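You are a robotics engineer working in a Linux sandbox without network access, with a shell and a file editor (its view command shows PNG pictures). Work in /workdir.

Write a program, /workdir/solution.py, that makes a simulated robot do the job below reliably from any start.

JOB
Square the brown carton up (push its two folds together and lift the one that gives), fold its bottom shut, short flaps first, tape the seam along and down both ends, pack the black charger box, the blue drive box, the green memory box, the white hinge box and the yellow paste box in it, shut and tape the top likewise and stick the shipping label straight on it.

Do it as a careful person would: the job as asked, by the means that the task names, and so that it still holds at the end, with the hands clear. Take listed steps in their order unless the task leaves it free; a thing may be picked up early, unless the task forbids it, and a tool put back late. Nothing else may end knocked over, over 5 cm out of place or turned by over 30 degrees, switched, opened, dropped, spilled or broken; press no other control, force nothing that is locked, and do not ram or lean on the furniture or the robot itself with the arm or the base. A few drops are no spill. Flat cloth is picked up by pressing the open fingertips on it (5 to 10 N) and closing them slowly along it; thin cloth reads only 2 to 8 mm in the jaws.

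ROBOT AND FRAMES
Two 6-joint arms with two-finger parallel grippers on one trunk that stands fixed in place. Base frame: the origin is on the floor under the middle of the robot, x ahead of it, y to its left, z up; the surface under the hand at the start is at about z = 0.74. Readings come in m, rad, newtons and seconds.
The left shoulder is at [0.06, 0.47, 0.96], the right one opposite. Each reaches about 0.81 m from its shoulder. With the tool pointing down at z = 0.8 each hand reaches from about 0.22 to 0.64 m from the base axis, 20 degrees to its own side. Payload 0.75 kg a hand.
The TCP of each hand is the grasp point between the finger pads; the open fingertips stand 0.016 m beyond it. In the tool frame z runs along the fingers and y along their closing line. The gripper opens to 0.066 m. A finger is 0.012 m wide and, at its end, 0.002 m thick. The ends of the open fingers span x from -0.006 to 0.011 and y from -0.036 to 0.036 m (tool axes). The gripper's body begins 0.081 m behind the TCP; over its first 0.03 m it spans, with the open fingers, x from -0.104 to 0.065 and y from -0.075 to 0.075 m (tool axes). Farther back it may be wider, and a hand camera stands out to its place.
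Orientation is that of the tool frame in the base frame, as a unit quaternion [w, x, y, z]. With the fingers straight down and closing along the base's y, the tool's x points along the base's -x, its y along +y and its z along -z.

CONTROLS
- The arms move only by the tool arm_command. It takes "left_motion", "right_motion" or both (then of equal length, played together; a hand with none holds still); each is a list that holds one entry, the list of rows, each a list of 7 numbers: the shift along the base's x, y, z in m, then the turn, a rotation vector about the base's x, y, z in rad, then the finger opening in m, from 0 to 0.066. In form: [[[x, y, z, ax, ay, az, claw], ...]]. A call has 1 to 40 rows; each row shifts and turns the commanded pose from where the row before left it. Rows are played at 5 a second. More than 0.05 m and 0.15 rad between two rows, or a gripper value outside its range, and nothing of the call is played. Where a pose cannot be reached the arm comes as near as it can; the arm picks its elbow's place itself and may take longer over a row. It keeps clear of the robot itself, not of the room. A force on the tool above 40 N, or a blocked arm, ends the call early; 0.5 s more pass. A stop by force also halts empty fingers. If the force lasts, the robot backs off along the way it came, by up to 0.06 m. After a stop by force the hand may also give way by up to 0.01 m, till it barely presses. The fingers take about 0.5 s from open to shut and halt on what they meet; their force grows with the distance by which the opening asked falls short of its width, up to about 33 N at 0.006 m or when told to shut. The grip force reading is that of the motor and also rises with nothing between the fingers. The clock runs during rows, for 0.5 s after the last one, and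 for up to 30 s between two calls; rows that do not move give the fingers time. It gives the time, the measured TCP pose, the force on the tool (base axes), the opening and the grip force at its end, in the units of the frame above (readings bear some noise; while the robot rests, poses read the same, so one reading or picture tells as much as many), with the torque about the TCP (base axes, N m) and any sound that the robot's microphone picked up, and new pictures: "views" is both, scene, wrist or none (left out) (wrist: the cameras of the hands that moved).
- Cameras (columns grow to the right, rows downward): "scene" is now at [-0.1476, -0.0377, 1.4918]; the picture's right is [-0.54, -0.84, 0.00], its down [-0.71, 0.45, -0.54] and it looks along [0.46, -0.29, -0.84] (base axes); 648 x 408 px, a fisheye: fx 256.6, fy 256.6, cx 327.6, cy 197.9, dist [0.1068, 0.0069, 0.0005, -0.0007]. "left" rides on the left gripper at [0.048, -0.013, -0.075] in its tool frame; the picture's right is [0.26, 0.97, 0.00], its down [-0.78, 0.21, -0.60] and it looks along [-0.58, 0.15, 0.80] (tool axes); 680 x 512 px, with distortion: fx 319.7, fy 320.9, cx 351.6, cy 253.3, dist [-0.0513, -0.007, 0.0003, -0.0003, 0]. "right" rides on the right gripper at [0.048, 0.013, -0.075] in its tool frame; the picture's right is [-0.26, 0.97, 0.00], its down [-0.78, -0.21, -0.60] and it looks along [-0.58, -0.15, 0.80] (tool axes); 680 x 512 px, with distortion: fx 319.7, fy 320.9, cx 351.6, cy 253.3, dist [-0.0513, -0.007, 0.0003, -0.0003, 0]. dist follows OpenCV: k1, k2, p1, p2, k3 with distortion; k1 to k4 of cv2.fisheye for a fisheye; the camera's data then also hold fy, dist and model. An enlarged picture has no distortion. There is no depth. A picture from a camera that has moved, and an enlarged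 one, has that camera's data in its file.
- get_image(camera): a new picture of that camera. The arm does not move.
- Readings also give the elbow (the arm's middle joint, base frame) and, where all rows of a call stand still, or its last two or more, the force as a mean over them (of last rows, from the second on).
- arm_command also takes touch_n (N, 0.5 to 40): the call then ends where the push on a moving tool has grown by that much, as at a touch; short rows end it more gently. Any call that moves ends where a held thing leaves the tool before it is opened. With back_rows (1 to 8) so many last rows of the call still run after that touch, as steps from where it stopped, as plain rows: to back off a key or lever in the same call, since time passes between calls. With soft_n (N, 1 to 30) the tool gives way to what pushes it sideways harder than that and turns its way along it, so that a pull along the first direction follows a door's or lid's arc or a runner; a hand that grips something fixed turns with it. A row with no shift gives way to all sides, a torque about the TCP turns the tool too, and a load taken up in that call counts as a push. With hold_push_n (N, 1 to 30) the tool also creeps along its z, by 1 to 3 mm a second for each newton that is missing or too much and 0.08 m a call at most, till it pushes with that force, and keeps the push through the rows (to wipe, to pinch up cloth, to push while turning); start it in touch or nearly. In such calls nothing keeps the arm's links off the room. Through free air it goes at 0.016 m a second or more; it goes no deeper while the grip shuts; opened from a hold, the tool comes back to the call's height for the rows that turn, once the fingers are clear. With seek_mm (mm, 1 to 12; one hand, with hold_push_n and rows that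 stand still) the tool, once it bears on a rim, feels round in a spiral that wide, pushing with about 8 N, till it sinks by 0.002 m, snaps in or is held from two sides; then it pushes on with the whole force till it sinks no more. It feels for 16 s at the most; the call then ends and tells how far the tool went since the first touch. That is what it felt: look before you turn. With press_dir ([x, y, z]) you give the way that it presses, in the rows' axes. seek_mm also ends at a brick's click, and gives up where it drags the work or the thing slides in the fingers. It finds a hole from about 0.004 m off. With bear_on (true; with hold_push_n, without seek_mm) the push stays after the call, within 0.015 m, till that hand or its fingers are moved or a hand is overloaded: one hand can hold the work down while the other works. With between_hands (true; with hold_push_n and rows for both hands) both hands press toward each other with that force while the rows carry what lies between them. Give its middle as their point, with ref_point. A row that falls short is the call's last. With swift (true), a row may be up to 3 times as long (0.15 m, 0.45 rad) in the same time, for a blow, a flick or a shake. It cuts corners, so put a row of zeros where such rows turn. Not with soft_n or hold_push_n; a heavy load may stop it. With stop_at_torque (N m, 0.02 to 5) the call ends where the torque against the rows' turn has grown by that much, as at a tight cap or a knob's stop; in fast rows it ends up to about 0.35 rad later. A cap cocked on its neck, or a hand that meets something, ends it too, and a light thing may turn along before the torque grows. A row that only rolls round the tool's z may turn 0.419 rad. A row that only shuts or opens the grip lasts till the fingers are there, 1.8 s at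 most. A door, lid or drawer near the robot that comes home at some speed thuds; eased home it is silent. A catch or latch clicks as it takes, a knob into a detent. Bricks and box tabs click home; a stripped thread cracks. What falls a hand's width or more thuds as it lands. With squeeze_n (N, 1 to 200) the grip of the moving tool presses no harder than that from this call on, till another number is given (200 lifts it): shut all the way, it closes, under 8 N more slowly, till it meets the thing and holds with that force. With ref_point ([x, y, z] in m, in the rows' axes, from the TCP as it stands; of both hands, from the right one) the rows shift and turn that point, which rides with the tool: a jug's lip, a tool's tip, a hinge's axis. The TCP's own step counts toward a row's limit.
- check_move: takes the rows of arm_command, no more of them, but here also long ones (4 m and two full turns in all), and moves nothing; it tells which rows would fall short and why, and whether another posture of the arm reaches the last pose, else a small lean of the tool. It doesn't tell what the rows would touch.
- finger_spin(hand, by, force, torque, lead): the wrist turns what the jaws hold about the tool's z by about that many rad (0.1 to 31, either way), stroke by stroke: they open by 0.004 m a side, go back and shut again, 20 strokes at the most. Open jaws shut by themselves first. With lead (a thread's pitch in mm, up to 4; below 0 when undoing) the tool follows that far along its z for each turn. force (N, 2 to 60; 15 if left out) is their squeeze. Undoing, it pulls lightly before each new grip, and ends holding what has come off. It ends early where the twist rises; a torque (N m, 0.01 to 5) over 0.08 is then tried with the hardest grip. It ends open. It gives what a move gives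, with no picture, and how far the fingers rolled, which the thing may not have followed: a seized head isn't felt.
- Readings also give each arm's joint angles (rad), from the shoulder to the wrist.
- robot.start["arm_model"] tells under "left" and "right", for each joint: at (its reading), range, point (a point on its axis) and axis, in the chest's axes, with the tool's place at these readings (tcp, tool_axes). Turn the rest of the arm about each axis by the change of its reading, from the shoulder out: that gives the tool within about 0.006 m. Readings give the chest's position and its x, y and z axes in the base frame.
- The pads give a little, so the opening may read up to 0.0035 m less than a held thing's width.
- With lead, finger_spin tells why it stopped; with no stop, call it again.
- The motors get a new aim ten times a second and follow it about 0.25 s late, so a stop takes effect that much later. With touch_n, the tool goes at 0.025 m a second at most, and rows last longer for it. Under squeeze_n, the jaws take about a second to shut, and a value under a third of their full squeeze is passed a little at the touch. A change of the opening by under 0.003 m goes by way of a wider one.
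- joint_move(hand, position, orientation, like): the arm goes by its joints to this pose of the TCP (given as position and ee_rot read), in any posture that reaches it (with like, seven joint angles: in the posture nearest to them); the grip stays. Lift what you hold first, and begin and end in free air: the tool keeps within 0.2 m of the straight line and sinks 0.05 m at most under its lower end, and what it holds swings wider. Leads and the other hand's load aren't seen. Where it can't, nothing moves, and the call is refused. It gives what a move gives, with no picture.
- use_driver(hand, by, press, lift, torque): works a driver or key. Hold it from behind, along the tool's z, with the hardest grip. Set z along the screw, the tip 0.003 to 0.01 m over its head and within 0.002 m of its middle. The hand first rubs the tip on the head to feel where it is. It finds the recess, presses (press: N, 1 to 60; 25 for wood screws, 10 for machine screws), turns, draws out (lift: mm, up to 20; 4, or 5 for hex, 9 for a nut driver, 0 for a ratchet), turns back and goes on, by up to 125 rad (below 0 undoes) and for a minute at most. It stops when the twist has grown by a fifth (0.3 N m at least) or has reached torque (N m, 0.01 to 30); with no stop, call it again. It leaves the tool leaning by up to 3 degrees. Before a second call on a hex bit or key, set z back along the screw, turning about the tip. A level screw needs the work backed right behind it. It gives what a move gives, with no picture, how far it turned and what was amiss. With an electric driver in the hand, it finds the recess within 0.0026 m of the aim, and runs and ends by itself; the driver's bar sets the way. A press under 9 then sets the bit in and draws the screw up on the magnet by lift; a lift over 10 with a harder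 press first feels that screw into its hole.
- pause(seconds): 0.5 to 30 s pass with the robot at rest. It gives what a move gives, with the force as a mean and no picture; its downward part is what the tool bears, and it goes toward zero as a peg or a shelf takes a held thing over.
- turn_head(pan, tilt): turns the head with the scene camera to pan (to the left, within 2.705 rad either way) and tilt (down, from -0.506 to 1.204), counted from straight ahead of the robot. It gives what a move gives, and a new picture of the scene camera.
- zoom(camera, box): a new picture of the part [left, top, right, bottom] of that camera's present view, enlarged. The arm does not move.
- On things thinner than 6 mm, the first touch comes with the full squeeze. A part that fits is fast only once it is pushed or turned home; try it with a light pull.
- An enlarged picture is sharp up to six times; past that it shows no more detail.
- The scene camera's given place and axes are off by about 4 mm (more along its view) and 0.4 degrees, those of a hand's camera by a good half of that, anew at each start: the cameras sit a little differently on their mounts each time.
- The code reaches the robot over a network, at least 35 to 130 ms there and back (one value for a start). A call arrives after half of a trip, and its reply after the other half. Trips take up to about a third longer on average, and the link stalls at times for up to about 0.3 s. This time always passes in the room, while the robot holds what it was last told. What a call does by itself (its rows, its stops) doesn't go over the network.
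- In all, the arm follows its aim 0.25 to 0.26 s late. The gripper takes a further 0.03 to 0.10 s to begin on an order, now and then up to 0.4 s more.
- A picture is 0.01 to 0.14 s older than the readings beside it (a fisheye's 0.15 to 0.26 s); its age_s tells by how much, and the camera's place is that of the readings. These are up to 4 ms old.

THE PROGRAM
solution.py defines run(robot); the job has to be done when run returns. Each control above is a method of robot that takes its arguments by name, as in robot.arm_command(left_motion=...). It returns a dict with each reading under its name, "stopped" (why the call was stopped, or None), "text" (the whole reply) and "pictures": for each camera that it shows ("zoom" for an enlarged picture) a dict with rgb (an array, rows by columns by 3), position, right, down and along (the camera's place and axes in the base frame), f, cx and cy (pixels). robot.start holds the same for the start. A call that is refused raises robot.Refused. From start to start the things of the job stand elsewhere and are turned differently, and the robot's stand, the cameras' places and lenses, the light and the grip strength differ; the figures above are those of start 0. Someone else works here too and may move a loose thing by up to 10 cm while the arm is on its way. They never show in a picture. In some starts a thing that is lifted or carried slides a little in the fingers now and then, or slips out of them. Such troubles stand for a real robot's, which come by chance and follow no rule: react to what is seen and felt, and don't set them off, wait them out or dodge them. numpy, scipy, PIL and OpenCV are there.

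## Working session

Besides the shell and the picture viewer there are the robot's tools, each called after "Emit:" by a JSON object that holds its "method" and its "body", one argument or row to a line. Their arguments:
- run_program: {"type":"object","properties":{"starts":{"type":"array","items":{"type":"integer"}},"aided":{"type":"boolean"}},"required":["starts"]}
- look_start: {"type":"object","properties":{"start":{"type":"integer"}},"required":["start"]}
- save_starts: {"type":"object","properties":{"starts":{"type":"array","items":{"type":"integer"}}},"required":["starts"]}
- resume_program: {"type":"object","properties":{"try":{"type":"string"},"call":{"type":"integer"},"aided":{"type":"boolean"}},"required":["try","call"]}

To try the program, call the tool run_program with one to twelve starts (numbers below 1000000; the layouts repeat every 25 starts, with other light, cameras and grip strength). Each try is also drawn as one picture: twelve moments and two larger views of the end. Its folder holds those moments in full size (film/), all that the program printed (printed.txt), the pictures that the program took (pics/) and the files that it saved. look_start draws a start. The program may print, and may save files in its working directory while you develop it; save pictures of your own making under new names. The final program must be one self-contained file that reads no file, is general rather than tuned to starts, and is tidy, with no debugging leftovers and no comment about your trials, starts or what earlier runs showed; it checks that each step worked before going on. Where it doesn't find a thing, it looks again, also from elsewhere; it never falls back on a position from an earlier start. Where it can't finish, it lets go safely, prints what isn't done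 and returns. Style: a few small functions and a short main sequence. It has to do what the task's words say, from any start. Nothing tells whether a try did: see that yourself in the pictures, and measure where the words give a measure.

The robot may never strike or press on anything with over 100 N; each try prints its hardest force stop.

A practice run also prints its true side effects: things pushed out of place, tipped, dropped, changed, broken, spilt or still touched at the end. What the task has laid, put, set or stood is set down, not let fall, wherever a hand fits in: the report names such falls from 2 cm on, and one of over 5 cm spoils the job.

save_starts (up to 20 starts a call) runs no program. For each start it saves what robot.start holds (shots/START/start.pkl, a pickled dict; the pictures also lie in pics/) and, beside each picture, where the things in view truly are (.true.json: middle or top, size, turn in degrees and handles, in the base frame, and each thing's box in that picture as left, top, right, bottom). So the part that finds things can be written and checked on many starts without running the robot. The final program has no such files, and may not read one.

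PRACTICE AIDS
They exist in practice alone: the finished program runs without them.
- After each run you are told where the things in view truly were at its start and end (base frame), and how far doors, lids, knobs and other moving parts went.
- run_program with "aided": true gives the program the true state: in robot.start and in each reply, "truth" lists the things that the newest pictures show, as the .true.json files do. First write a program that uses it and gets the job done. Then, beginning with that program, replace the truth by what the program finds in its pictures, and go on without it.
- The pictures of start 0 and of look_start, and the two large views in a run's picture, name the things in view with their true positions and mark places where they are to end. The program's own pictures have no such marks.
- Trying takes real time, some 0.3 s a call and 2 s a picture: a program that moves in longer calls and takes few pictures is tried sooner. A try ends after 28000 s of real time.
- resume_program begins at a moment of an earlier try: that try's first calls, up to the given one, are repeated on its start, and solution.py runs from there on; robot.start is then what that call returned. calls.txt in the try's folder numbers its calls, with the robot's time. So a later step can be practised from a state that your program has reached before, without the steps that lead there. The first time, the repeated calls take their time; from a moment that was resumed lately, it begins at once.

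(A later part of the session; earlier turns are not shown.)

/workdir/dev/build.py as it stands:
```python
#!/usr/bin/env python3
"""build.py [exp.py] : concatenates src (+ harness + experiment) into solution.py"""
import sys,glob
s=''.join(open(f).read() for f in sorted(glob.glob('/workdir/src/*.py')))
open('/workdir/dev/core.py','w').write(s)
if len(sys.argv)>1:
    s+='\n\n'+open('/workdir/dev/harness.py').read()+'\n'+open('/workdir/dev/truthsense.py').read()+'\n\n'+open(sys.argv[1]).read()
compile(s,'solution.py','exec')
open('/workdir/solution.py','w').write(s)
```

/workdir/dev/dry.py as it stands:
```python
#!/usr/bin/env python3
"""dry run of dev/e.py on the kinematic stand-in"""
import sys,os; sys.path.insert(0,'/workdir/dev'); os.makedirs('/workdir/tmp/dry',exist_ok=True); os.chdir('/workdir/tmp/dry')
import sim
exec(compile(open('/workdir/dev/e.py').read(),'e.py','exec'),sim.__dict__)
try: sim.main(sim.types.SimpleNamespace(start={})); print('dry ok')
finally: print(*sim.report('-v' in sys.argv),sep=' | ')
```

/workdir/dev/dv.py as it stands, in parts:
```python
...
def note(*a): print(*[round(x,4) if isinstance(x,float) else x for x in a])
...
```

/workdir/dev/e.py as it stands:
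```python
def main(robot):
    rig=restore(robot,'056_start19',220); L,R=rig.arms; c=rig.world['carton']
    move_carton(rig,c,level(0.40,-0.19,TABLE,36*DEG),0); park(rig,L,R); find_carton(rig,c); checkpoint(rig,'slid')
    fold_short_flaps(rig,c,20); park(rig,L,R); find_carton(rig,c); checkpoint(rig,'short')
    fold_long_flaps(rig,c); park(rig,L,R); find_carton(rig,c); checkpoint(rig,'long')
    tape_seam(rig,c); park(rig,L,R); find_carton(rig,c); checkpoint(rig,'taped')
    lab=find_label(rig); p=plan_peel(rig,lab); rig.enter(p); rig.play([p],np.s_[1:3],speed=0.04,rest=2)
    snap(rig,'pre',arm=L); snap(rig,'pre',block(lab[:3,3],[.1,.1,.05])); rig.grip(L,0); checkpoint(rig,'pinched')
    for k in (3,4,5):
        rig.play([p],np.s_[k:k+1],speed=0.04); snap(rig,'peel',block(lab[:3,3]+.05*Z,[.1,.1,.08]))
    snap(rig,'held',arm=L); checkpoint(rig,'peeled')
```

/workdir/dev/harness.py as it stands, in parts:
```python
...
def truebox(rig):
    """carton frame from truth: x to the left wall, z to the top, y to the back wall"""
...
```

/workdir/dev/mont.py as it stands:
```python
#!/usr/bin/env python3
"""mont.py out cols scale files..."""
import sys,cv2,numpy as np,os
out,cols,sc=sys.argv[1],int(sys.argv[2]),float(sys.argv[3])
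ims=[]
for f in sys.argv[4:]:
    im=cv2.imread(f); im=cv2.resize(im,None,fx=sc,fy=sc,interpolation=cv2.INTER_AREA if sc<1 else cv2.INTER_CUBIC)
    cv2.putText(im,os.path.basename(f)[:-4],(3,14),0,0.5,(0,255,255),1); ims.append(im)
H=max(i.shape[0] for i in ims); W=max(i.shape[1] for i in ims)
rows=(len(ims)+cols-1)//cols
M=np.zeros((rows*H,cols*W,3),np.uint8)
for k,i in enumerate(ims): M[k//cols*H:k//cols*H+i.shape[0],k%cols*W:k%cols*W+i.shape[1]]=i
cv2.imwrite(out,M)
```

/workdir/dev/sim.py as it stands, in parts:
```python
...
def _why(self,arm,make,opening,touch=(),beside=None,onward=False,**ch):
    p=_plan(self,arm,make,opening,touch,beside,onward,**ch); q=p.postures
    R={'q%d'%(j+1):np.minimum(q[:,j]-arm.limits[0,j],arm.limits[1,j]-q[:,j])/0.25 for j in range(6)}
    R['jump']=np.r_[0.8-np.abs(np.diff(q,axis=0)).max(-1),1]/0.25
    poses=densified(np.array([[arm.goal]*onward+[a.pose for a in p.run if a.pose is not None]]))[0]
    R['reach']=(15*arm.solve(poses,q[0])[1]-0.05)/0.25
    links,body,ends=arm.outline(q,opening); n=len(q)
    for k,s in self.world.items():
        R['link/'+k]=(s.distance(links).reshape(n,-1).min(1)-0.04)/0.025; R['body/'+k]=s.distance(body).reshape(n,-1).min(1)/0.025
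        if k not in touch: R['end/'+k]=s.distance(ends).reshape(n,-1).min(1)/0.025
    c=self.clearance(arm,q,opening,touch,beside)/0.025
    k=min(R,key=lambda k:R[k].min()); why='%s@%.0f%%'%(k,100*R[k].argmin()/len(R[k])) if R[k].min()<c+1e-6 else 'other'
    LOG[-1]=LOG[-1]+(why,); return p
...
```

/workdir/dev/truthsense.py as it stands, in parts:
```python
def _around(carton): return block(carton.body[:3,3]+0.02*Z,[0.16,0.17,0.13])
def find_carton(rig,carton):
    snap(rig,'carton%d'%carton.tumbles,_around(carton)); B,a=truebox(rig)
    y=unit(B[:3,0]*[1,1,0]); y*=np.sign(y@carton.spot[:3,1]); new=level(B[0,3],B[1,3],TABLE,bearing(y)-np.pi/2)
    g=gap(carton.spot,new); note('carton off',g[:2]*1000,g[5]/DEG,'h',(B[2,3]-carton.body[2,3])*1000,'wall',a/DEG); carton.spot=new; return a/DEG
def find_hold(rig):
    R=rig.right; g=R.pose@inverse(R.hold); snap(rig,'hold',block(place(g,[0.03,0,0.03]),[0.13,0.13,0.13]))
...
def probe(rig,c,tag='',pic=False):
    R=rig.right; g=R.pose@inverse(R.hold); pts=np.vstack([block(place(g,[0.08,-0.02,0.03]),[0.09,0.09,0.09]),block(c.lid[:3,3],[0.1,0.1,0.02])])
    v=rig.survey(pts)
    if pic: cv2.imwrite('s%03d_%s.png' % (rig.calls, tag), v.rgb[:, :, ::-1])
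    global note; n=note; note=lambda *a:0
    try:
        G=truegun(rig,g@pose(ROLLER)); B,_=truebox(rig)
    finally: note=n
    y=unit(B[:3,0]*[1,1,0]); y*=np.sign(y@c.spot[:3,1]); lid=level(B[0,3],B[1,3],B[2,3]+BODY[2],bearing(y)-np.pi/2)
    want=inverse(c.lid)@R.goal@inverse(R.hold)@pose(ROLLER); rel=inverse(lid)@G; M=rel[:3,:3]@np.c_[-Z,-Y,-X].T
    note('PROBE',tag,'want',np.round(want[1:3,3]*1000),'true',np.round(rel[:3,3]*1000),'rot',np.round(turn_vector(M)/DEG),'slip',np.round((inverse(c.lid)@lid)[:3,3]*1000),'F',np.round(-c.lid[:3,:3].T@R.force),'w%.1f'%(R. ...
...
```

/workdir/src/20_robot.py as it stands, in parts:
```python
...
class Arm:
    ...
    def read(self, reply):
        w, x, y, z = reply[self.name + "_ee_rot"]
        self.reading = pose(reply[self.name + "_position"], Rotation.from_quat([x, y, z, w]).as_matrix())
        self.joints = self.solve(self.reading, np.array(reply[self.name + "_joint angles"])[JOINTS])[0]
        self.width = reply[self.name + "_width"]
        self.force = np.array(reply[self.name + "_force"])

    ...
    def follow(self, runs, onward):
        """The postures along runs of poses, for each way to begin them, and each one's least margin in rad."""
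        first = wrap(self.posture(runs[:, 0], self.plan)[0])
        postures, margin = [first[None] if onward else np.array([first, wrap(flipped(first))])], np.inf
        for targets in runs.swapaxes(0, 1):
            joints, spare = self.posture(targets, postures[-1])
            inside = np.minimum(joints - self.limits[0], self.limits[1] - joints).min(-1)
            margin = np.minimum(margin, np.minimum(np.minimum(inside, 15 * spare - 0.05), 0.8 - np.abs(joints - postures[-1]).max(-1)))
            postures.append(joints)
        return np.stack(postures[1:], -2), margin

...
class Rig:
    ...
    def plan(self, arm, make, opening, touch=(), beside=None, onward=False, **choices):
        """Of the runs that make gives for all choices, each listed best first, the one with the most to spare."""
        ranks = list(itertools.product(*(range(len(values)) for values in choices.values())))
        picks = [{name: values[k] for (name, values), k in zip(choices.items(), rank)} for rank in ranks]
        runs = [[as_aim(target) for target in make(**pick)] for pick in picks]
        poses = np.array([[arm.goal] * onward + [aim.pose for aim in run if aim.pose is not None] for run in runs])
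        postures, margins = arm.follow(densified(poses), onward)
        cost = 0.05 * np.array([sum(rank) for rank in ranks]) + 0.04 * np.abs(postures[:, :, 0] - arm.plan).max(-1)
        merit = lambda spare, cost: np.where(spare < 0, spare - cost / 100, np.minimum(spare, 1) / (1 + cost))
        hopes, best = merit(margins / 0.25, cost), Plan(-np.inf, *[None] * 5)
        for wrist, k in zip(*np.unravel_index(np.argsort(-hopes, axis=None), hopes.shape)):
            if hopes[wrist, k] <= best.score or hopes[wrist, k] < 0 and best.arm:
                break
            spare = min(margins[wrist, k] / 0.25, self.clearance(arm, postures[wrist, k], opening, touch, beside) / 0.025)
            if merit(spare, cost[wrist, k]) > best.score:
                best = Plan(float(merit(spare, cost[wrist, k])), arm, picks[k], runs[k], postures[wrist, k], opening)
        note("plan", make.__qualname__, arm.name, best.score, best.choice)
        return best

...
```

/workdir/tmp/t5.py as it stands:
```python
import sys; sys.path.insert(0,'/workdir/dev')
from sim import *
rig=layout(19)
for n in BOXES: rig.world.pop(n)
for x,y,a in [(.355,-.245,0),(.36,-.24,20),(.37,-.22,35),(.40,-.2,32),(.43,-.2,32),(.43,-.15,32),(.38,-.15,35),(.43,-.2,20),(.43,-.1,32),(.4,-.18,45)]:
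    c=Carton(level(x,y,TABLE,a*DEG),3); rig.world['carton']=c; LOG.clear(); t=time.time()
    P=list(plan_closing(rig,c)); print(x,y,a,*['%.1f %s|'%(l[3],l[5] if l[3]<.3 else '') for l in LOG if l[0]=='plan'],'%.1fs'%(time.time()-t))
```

```bash
cd /workdir; python3 - <<'E'
s=open('src/20_robot.py').read()
s=s.replace('''            margin = np.minimum(margin, np.minimum(np.minimum(inside, 15 * spare - 0.05), 0.8 - np.abs(joints - postures[-1]).max(-1)))
''','''            steady = 0.8 - np.abs(joints - postures[-1]).max(-1)
            bent = joints[..., 4] * np.sign(postures[0][..., 4]) - 0.1
            margin = np.minimum(margin, np.min([inside, 15 * spare - 0.05 + 0 * inside, steady, bent], axis=0))
''')
s=s.replace("cost = 0.05 * np.array([sum(rank) for rank in ranks]) + 0.04 * np.abs(postures[:, :, 0] - arm.plan).max(-1)","cost = 0.05 * np.array([sum(rank) for rank in ranks]) + 0.04 * np.abs(postures[:, :, 0] - arm.plan).max(-1)")
open('src/20_robot.py','w').write(s)
s=open('dev/sim.py').read()
s=s.replace("    R['jump']=","    R['sing']=(q[:,4]*np.sign(q[0,4])-0.1)/0.25\n    R['jump']=")
open('dev/sim.py','w').write(s)
E
python3 dev/build.py dev/e.py && python3 dev/dry.py -v | cut -c1-1500; python3 tmp/t5.py
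```

```text
dry ok
plan_clasp r 0.74 [43, 0]  | plan_clasp l 0.43 [33] body/trunk@83% | plan_pair r 0.92 [24, 0, -1]  | plan_pair l 0.93 [24, 0, 1]  | plan_pair r 0.86 [42, -20]  | plan_pair l 0.60 [52, -20] other | take_gun r 0.76 [-8]  | plan_roller r 0.87 []  | plan_hold_shut l 0.95 [45, 0.06]  | plan_hold_down l 0.74 [45, -45, 0.075, 0.06, -90]  | plan_roller r 1.00 []  | plan_roller r 1.00 []  | plan_hold_down l 0.75 [45, -45, 0.075, 0.06, -90]  | put_gun_back r 0.66 [8]  | plan_peel l 0.92 [25, 1] 
0.355 -0.245 0 0.9 | -0.2 other| 0.9 | 0.8 | -3.9 reach@73%| 0.9 | -1.6 other| 1.2s
0.36 -0.24 20 0.9 | 0.8 | 0.2 end/gun@62%| 0.9 | -1.1 link/wall@5%| 1.0 | 0.4 | 2.7s
0.37 -0.22 35 0.9 | 1.0 | 0.8 | 0.9 | 0.4 | 0.9 | 0.7 | 2.4s
0.4 -0.2 32 0.9 | 0.6 | 0.8 | 0.9 | 0.9 | 1.0 | 0.7 | 3.6s
0.43 -0.2 32 0.9 | 0.6 | 0.9 | 0.9 | 0.9 | 1.0 | 0.7 | 2.7s
0.43 -0.15 32 0.9 | 0.7 | 0.9 | 0.9 | -0.7 reach@73%| 0.9 | 0.7 | 3.2s
0.38 -0.15 35 0.9 | 0.7 | 0.9 | 0.9 | 0.4 | 0.9 | 0.8 | 2.0s
0.43 -0.2 20 0.9 | 0.4 | 0.8 | 0.9 | -1.8 reach@73%| 1.0 | 0.2 other| 3.0s
0.43 -0.1 32 0.9 | 0.8 | 0.9 | 0.9 | -3.6 reach@73%| 0.9 | 0.7 | 2.4s
0.4 -0.18 45 0.9 | 0.6 | 0.9 | 0.9 | 1.0 | 1.0 | 0.8 | 1.6s
```

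Emit:
{"method": "resume_program", "body": {
  "try": "056_start19",
  "call": 220,
  "aided": true
}}

```text
start 19: the program ran to its end; ended at 630 s after 10 calls; force stops 0; side effects: none; picture: runs/058_start19/film.png
truly, at the start (base frame, m): brown carton middle [0.46, -0.025, 0.742], turned -90.0 degrees; black charger box middle [0.313, 0.214, 0.758], turned -87.0 degrees; brown carton inside top [0.415, -0.025, 0.833], turned -90.0 degrees; blue drive box middle [0.425, 0.274, 0.751], turned 50.0 degrees; green memory box middle [0.642, 0.118, 0.749], turned -72.0 degrees; white hinge box middle [0.668, -0.095, 0.754], turned 164.0 degrees; yellow paste box middle [0.648, -0.287, 0.751], turned -82.0 degrees; shipping label middle [0.558, 0.25, 0.815], turned -90.0 degrees; brown carton back bottom flap middle [0.364, -0.205, 0.752], turned to 0.0 degrees (shut 90.0, open 0.0); label feeder middle [0.581, 0.25, 0.777], turned -90.0 degrees; brown carton back wall middle [0.46, -0.205, 0.752], turned to 178.0 degrees (shut 90.0, open 0.0); brown carton front bottom flap middle [0.364, -0.025, 0.742], turned to 0.0 degrees (shut 90.0, open 0.0); brown carton left bottom flap middle [0.368, 0.005, 0.749], turned to 0.0 degrees (shut 90.0, open 0.0); lithium cell middle [0.396, 0.393, 0.755], turned 90.0 degrees; lithium cell middle [0.434, 0.393, 0.755], turned -90.0 degrees; brown carton left wall middle [0.46, 0.005, 0.749], turned to 2.0 degrees (shut 90.0, open 0.0)
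truly, at the end (base frame, m): brown carton middle [0.477, -0.135, 0.792], turned -55.0 degrees; black charger box middle [0.413, -0.182, 0.762], turned -145.0 degrees; blue drive box middle [0.47, -0.253, 0.758], turned 41.0 degrees; green memory box middle [0.362, -0.106, 0.757], turned -151.0 degrees; white hinge box middle [0.414, -0.179, 0.794], turned -144.0 degrees; yellow paste box middle [0.411, -0.181, 0.819], turned -145.0 degrees; shipping label middle [0.558, 0.25, 0.815], turned -90.0 degrees; brown carton right top flap middle [0.474, -0.29, 0.885], turned to 0.0 degrees (shut 90.0, open 0.0); brown carton back top flap middle [0.331, -0.245, 0.889], turned to 0.8 degrees (shut 90.0, open 0.0); lithium cell middle [0.396, 0.477, 0.755], turned -90.0 degrees; lithium cell middle [0.434, 0.477, 0.755], turned -90.0 degrees; red tape gun middle [0.462, -0.453, 0.769], turned 17.0 degrees; lithium cell middle [0.396, 0.393, 0.755], turned 90.0 degrees; lithium cell middle [0.472, 0.477, 0.755], turned 90.0 degrees; lithium cell middle [0.434, 0.393, 0.755], turned -90.0 degrees; lithium cell middle [0.51, 0.477, 0.755], turned 90.0 degrees
truly, parts that move: brown carton back bottom flap turns from 90 (shut) to 0 (open) degrees: 0 at the start, 0 to 90 on the way, 90 at the end; brown carton back wall turns from 90 (shut) to 0 (open) degrees: 178 at the start, 91.6 to 178 on the way, 91.6 at the end; brown carton front bottom flap turns from 90 (shut) to 0 (open) degrees: 0 at the start, 0 to 90.1 on the way, 90.1 at the end; brown carton left bottom flap turns from 90 (shut) to 0 (open) degrees: 0 at the start, 0 to 89.8 on the way, 89.8 at the end; brown carton left wall turns from 90 (shut) to 0 (open) degrees: 2 at the start, 2 to 88.4 on the way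, 88.4 at the end; brown carton right top flap turns from 90 (shut) to 0 (open) degrees: 0 at the start, 0 to 0 on the way, 0 at the end; brown carton right wall turns from 90 (shut) to 0 (open) degrees: 88.4 at the start, 88.4 to 88.4 on the way, 88.4 at the end; brown carton back top flap turns from 90 (shut) to 0 (open) degrees: 0.9 at the start, 0.8 to 0.9 on the way, 0.8 at the end
ERR At least one array has zero dimension ['main', 'find_carton', 'truebox', 'cross']
```

```bash
cd /workdir; d=$(ls -d runs/* | tail -1); grep -E "PROBE|off|stopp|Error|heard|not seen|snap (short|long|carton)" $d/log.txt | sed -E "s/\(\[.*\]\) //" | cut -c1-170; rm tmp/a.png; dev/mont.py tmp/a.png 5 0.5 $d/s[0-9]*.png
```

```text
[230] snap carton3 {'rtf': 0.0, 'btf': 0.8}
    raise ValueError("At least one array has zero dimension")
ValueError: At least one array has zero dimension
```

View /workdir/tmp/a.png

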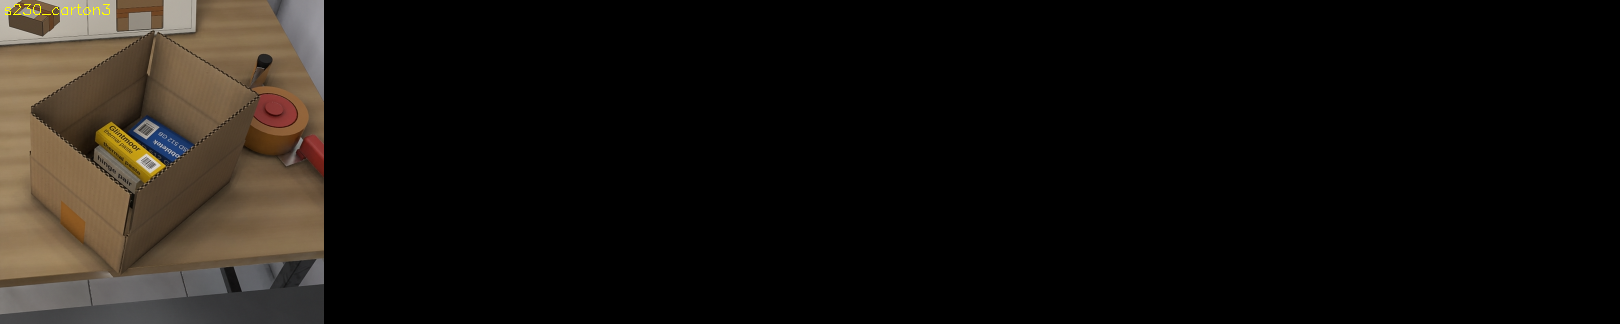

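```bash
cd /workdir; python3 - <<'E'
s=open('dev/truthsense.py').read()
s=s.replace("_around(carton)); B,a=truebox(rig)\n","_around(carton))\n    try: B,a=truebox(rig)\n    except Exception: note('carton not seen'); return 90\n")
s=s.replace("    finally: note=n\n","    except Exception: return\n    finally: note=n\n")
open('dev/truthsense.py','w').write(s)
E
python3 dev/build.py dev/e.py
```

```text
(no output)
```

Emit:
{"method": "resume_program", "body": {
  "try": "056_start19",
  "call": 220,
  "aided": true
}}

```text
start 19: the program ran to its end; ended at 845 s after 73 calls; force stops 0; side effects: sp label is still touched; picture: runs/059_start19/film.png
truly, at the start (base frame, m): brown carton middle [0.46, -0.025, 0.742], turned -90.0 degrees; black charger box middle [0.313, 0.214, 0.758], turned -87.0 degrees; brown carton inside top [0.415, -0.025, 0.833], turned -90.0 degrees; blue drive box middle [0.425, 0.274, 0.751], turned 50.0 degrees; green memory box middle [0.642, 0.118, 0.749], turned -72.0 degrees; white hinge box middle [0.668, -0.095, 0.754], turned 164.0 degrees; yellow paste box middle [0.648, -0.287, 0.751], turned -82.0 degrees; shipping label middle [0.558, 0.25, 0.815], turned -90.0 degrees; brown carton back bottom flap middle [0.364, -0.205, 0.752], turned to 0.0 degrees (shut 90.0, open 0.0); label feeder middle [0.581, 0.25, 0.777], turned -90.0 degrees; brown carton back wall middle [0.46, -0.205, 0.752], turned to 178.0 degrees (shut 90.0, open 0.0); brown carton front bottom flap middle [0.364, -0.025, 0.742], turned to 0.0 degrees (shut 90.0, open 0.0); brown carton left bottom flap middle [0.368, 0.005, 0.749], turned to 0.0 degrees (shut 90.0, open 0.0); lithium cell middle [0.396, 0.393, 0.755],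 turned 90.0 degrees; lithium cell middle [0.434, 0.393, 0.755], turned -90.0 degrees; brown carton left wall middle [0.46, 0.005, 0.749], turned to 2.0 degrees (shut 90.0, open 0.0)
truly, at the end (base frame, m): brown carton middle [0.481, -0.136, 0.792], turned -55.0 degrees; shipping label middle [0.536, 0.253, 0.926], turned -90.0 degrees; label feeder middle [0.581, 0.25, 0.777], turned -90.0 degrees; lithium cell middle [0.472, 0.393, 0.755], turned -90.0 degrees; lithium cell middle [0.51, 0.393, 0.755], turned -90.0 degrees; lithium cell middle [0.434, 0.393, 0.755], turned -90.0 degrees; lithium cell middle [0.396, 0.393, 0.755], turned 90.0 degrees; cell cradle middle [0.47, 0.435, 0.744], turned -90.0 degrees; lithium cell middle [0.472, 0.477, 0.755], turned 90.0 degrees; lithium cell middle [0.51, 0.477, 0.755], turned 90.0 degrees; lithium cell middle [0.434, 0.477, 0.755], turned -90.0 degrees; lithium cell middle [0.396, 0.477, 0.755], turned -90.0 degrees; red tape gun middle [0.46, -0.462, 0.769], turned 17.0 degrees; brown carton right top flap middle [0.449, -0.251, 0.839], turned to 90.0 degrees (shut 90.0, open 0.0); brown carton back top flap middle [0.368, -0.215, 0.843], turned to 90.1 degrees (shut 90.0, open 0.0); brown carton left wall middle [0.337, -0.088, 0.792], turned to 89.4 degrees (shut 90.0, open 0.0)
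truly, parts that move: brown carton back bottom flap turns from 90 (shut) to 0 (open) degrees: 0 at the start, 0 to 90 on the way, 90 at the end; brown carton back wall turns from 90 (shut) to 0 (open) degrees: 178 at the start, 90.6 to 178 on the way, 90.6 at the end; brown carton front bottom flap turns from 90 (shut) to 0 (open) degrees: 0 at the start, 0 to 90.1 on the way, 90 at the end; brown carton left bottom flap turns from 90 (shut) to 0 (open) degrees: 0 at the start, 0 to 89.8 on the way, 89.7 at the end; brown carton left wall turns from 90 (shut) to 0 (open) degrees: 2 at the start, 2 to 89.4 on the way, 89.4 at the end; brown carton right top flap turns from 90 (shut) to 0 (open) degrees: 0 at the start, 0 to 139.5 on the way, 90 at the end; brown carton right wall turns from 90 (shut) to 0 (open) degrees: 88.4 at the start, 88.4 to 89.4 on the way, 89.4 at the end; brown carton back top flap turns from 90 (shut) to 0 (open) degrees: 0.9 at the start, 0.8 to 90.3 on the way, 90.1 at the end
ck slid 230
ck short 240
ck long 250
ck taped 281
ck pinched 286
ck peeled 293
```

```bash
cd /workdir; d=$(ls -d runs/* | tail -1); grep -E "PROBE|off|stopp|Error|heard|not seen|snap (short|long|carton)" $d/log.txt | sed -E "s/\(\[.*\]\) //" | cut -c1-170; rm tmp/a.png; dev/mont.py tmp/a.png 5 0.5 $d/s[0-9]*.png
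```

```text
[230] snap carton3 {'rtf': 0.0, 'btf': 0.8}
[230] carton not seen
[236] snap short {'rw': 88.4, 'lw': 88.4, 'rtf': 139.5, 'ltf': 142.5, 'rbf': 89.7, 'lbf': 89.7, 'bbf': 90.0, 'fbf': 90.0}
[240] snap carton3 {'btf': 0.8, 'rtf': 85.0}
[240] carton not seen
[246] snap long {'ltf': 90.0, 'lw': 89.4, 'btf': 85.5, 'ftf': 90.3, 'lbf': 89.7, 'bw': 90.6, 'fbf': 90.0, 'bbf': 90.0}
[250] snap carton3 {'btf': 49.9, 'rtf': 87.9}
[250] carton not seen
[259] snap carton3 {'ltf': 90.0, 'lw': 89.4, 'btf': 90.3, 'ftf': 90.3, 'lbf': 89.7, 'bw': 90.6, 'bbf': 90.0}
[259] carton off [6.205 0.861] -1.196 h -2.0 wall 89.4
[262] t757  R p[ 0.513 -0.323  1.047] e[1 0 0] r0.4 F[6 0 0] w21.6 [ 0.   0.1  1.7  0.8  1.  -0.6]  heard: rip, snap, rip, rip, rip
[263] PROBE up want [-55.  16.] true [ -3. -57.  17.] rot [22.  0.  1.] slip [ 0.  0. -2.] F [-5.  4. -0.] w21.6 eard: rip, snap, rip, rip, rip
[267] t774  R p[ 0.388 -0.141  1.078] e[0 2 6] r0.9 F[-1 -3  2] w21.6 [ 0.9 -0.   1.7 -0.4  0.9  0.5]  heard: rip, rip, rip
[268] t780  R p[0.266 0.026 1.02 ] e[-5  3 -3] r0.7 F[ 0 -8 -3] w21.6 [ 1.5  0.6  1.1 -0.9  1.6  0.7]  heard: rip, rip, rip
[269] PROBE top want [105.  16.] true [ -8. 107.  15.] rot [-52.   1.   0.] slip [ 0.  0. -2.] F [4. 6. 3.] w21.6 , rip, ripheard: rip, rip, rip
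[270] t785  R p[0.255 0.057 0.951] e[ 9 -4  0] r1.2 F[-2  3 -2] w22.9 [ 1.5  0.9  0.9 -1.   1.6  0.7]  heard: snap, rip
[271] PROBE wall2 want [136. -42.] true [ -3. 140. -55.] rot [-51.   1.  -3.] slip [ 0.  0. -2.] F [ 0. -4.  2.] w22.9 heard: snap, rip
[274] t798  R p[ 0.38  -0.383  1.271] e[-1  0  4] r0.7 F[ 0  1 -2] w21.5 [ 0.6 -0.1  1.1 -0.5  1.8  1.5]  heard: snap
[281] snap carton3 {'rtf': 90.0}
[281] carton not seen
```

View /workdir/tmp/a.png

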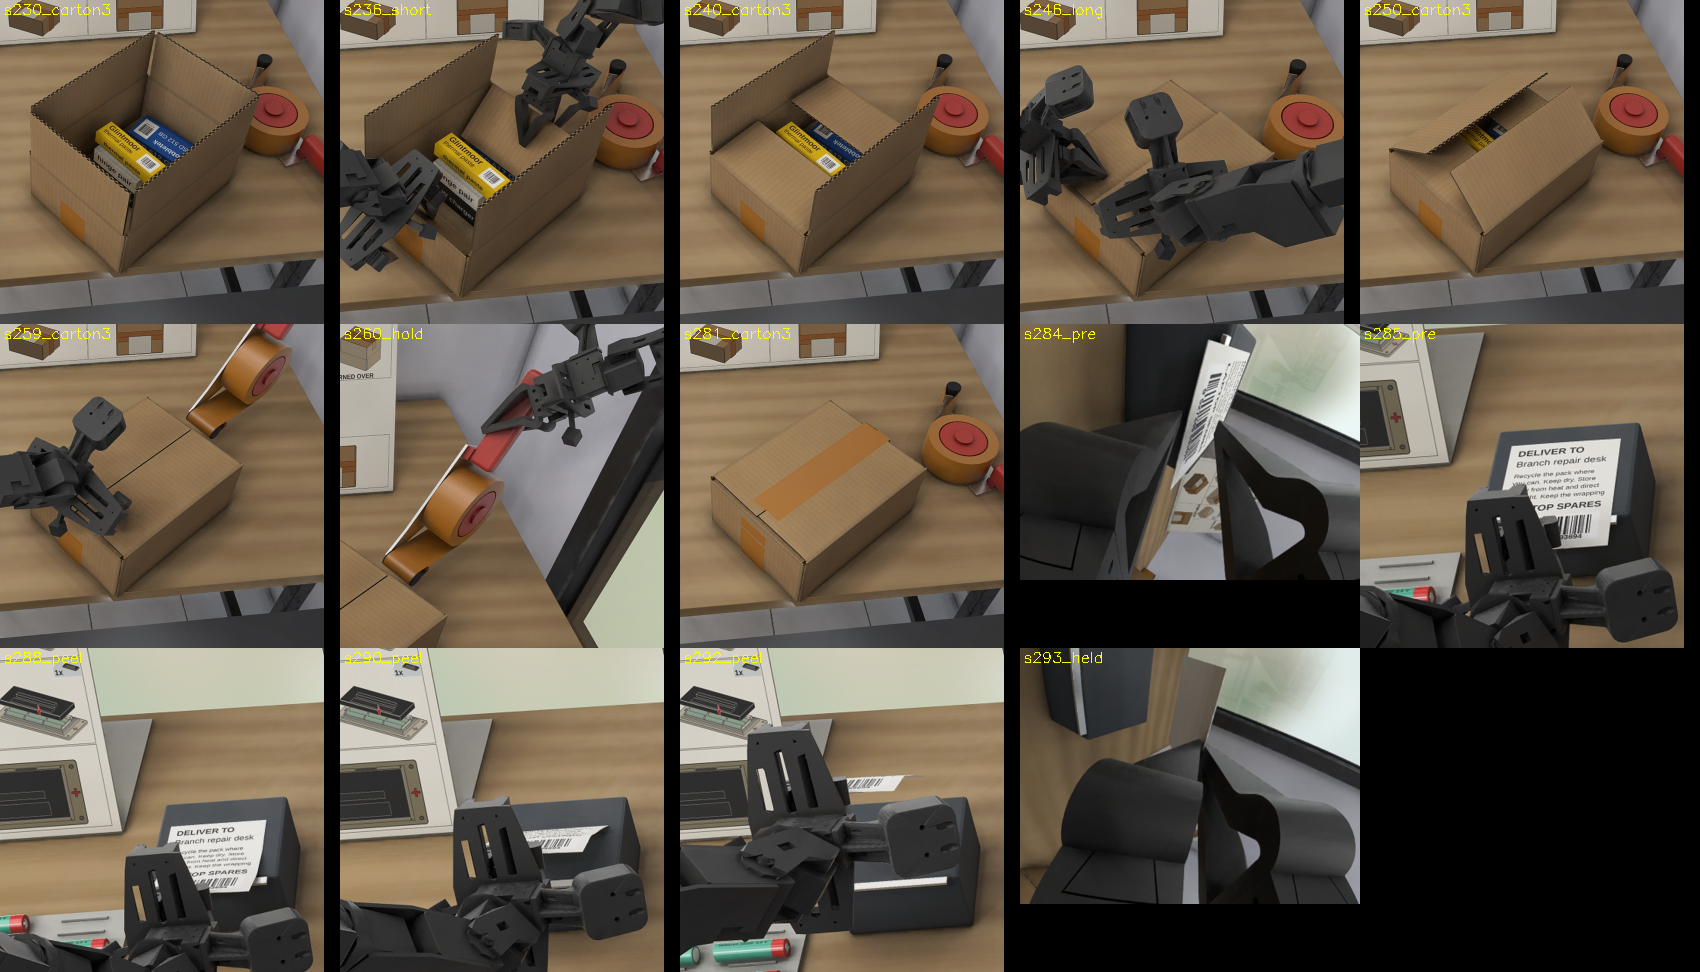

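```bash
cd /workdir; ls; wc -l src/*.py dev/*.py
```

```text
dev
pics
runs
shots
solution.py
src
start0
tmp
   185 src/10_geometry.py
   371 src/20_robot.py
   128 src/30_calibrate.py
    80 src/40_things.py
   199 src/60_carton.py
   208 src/65_pack.py
   141 src/70_tape.py
    18 src/75_label.py
     9 dev/build.py
    23 dev/calib_start.py
    65 dev/calx.py
  1330 dev/core.py
     7 dev/dry.py
    38 dev/dv.py
    11 dev/e.py
    47 dev/exp1.py
    44 dev/fiterr.py
   104 dev/harness.py
    30 dev/kin.py
    46 dev/lib0.py
    30 dev/maps.py
    13 dev/mont.py
    39 dev/pickposes.py
    83 dev/sfm.py
    70 dev/sim.py
    65 dev/truthsense.py
  3384 total
```

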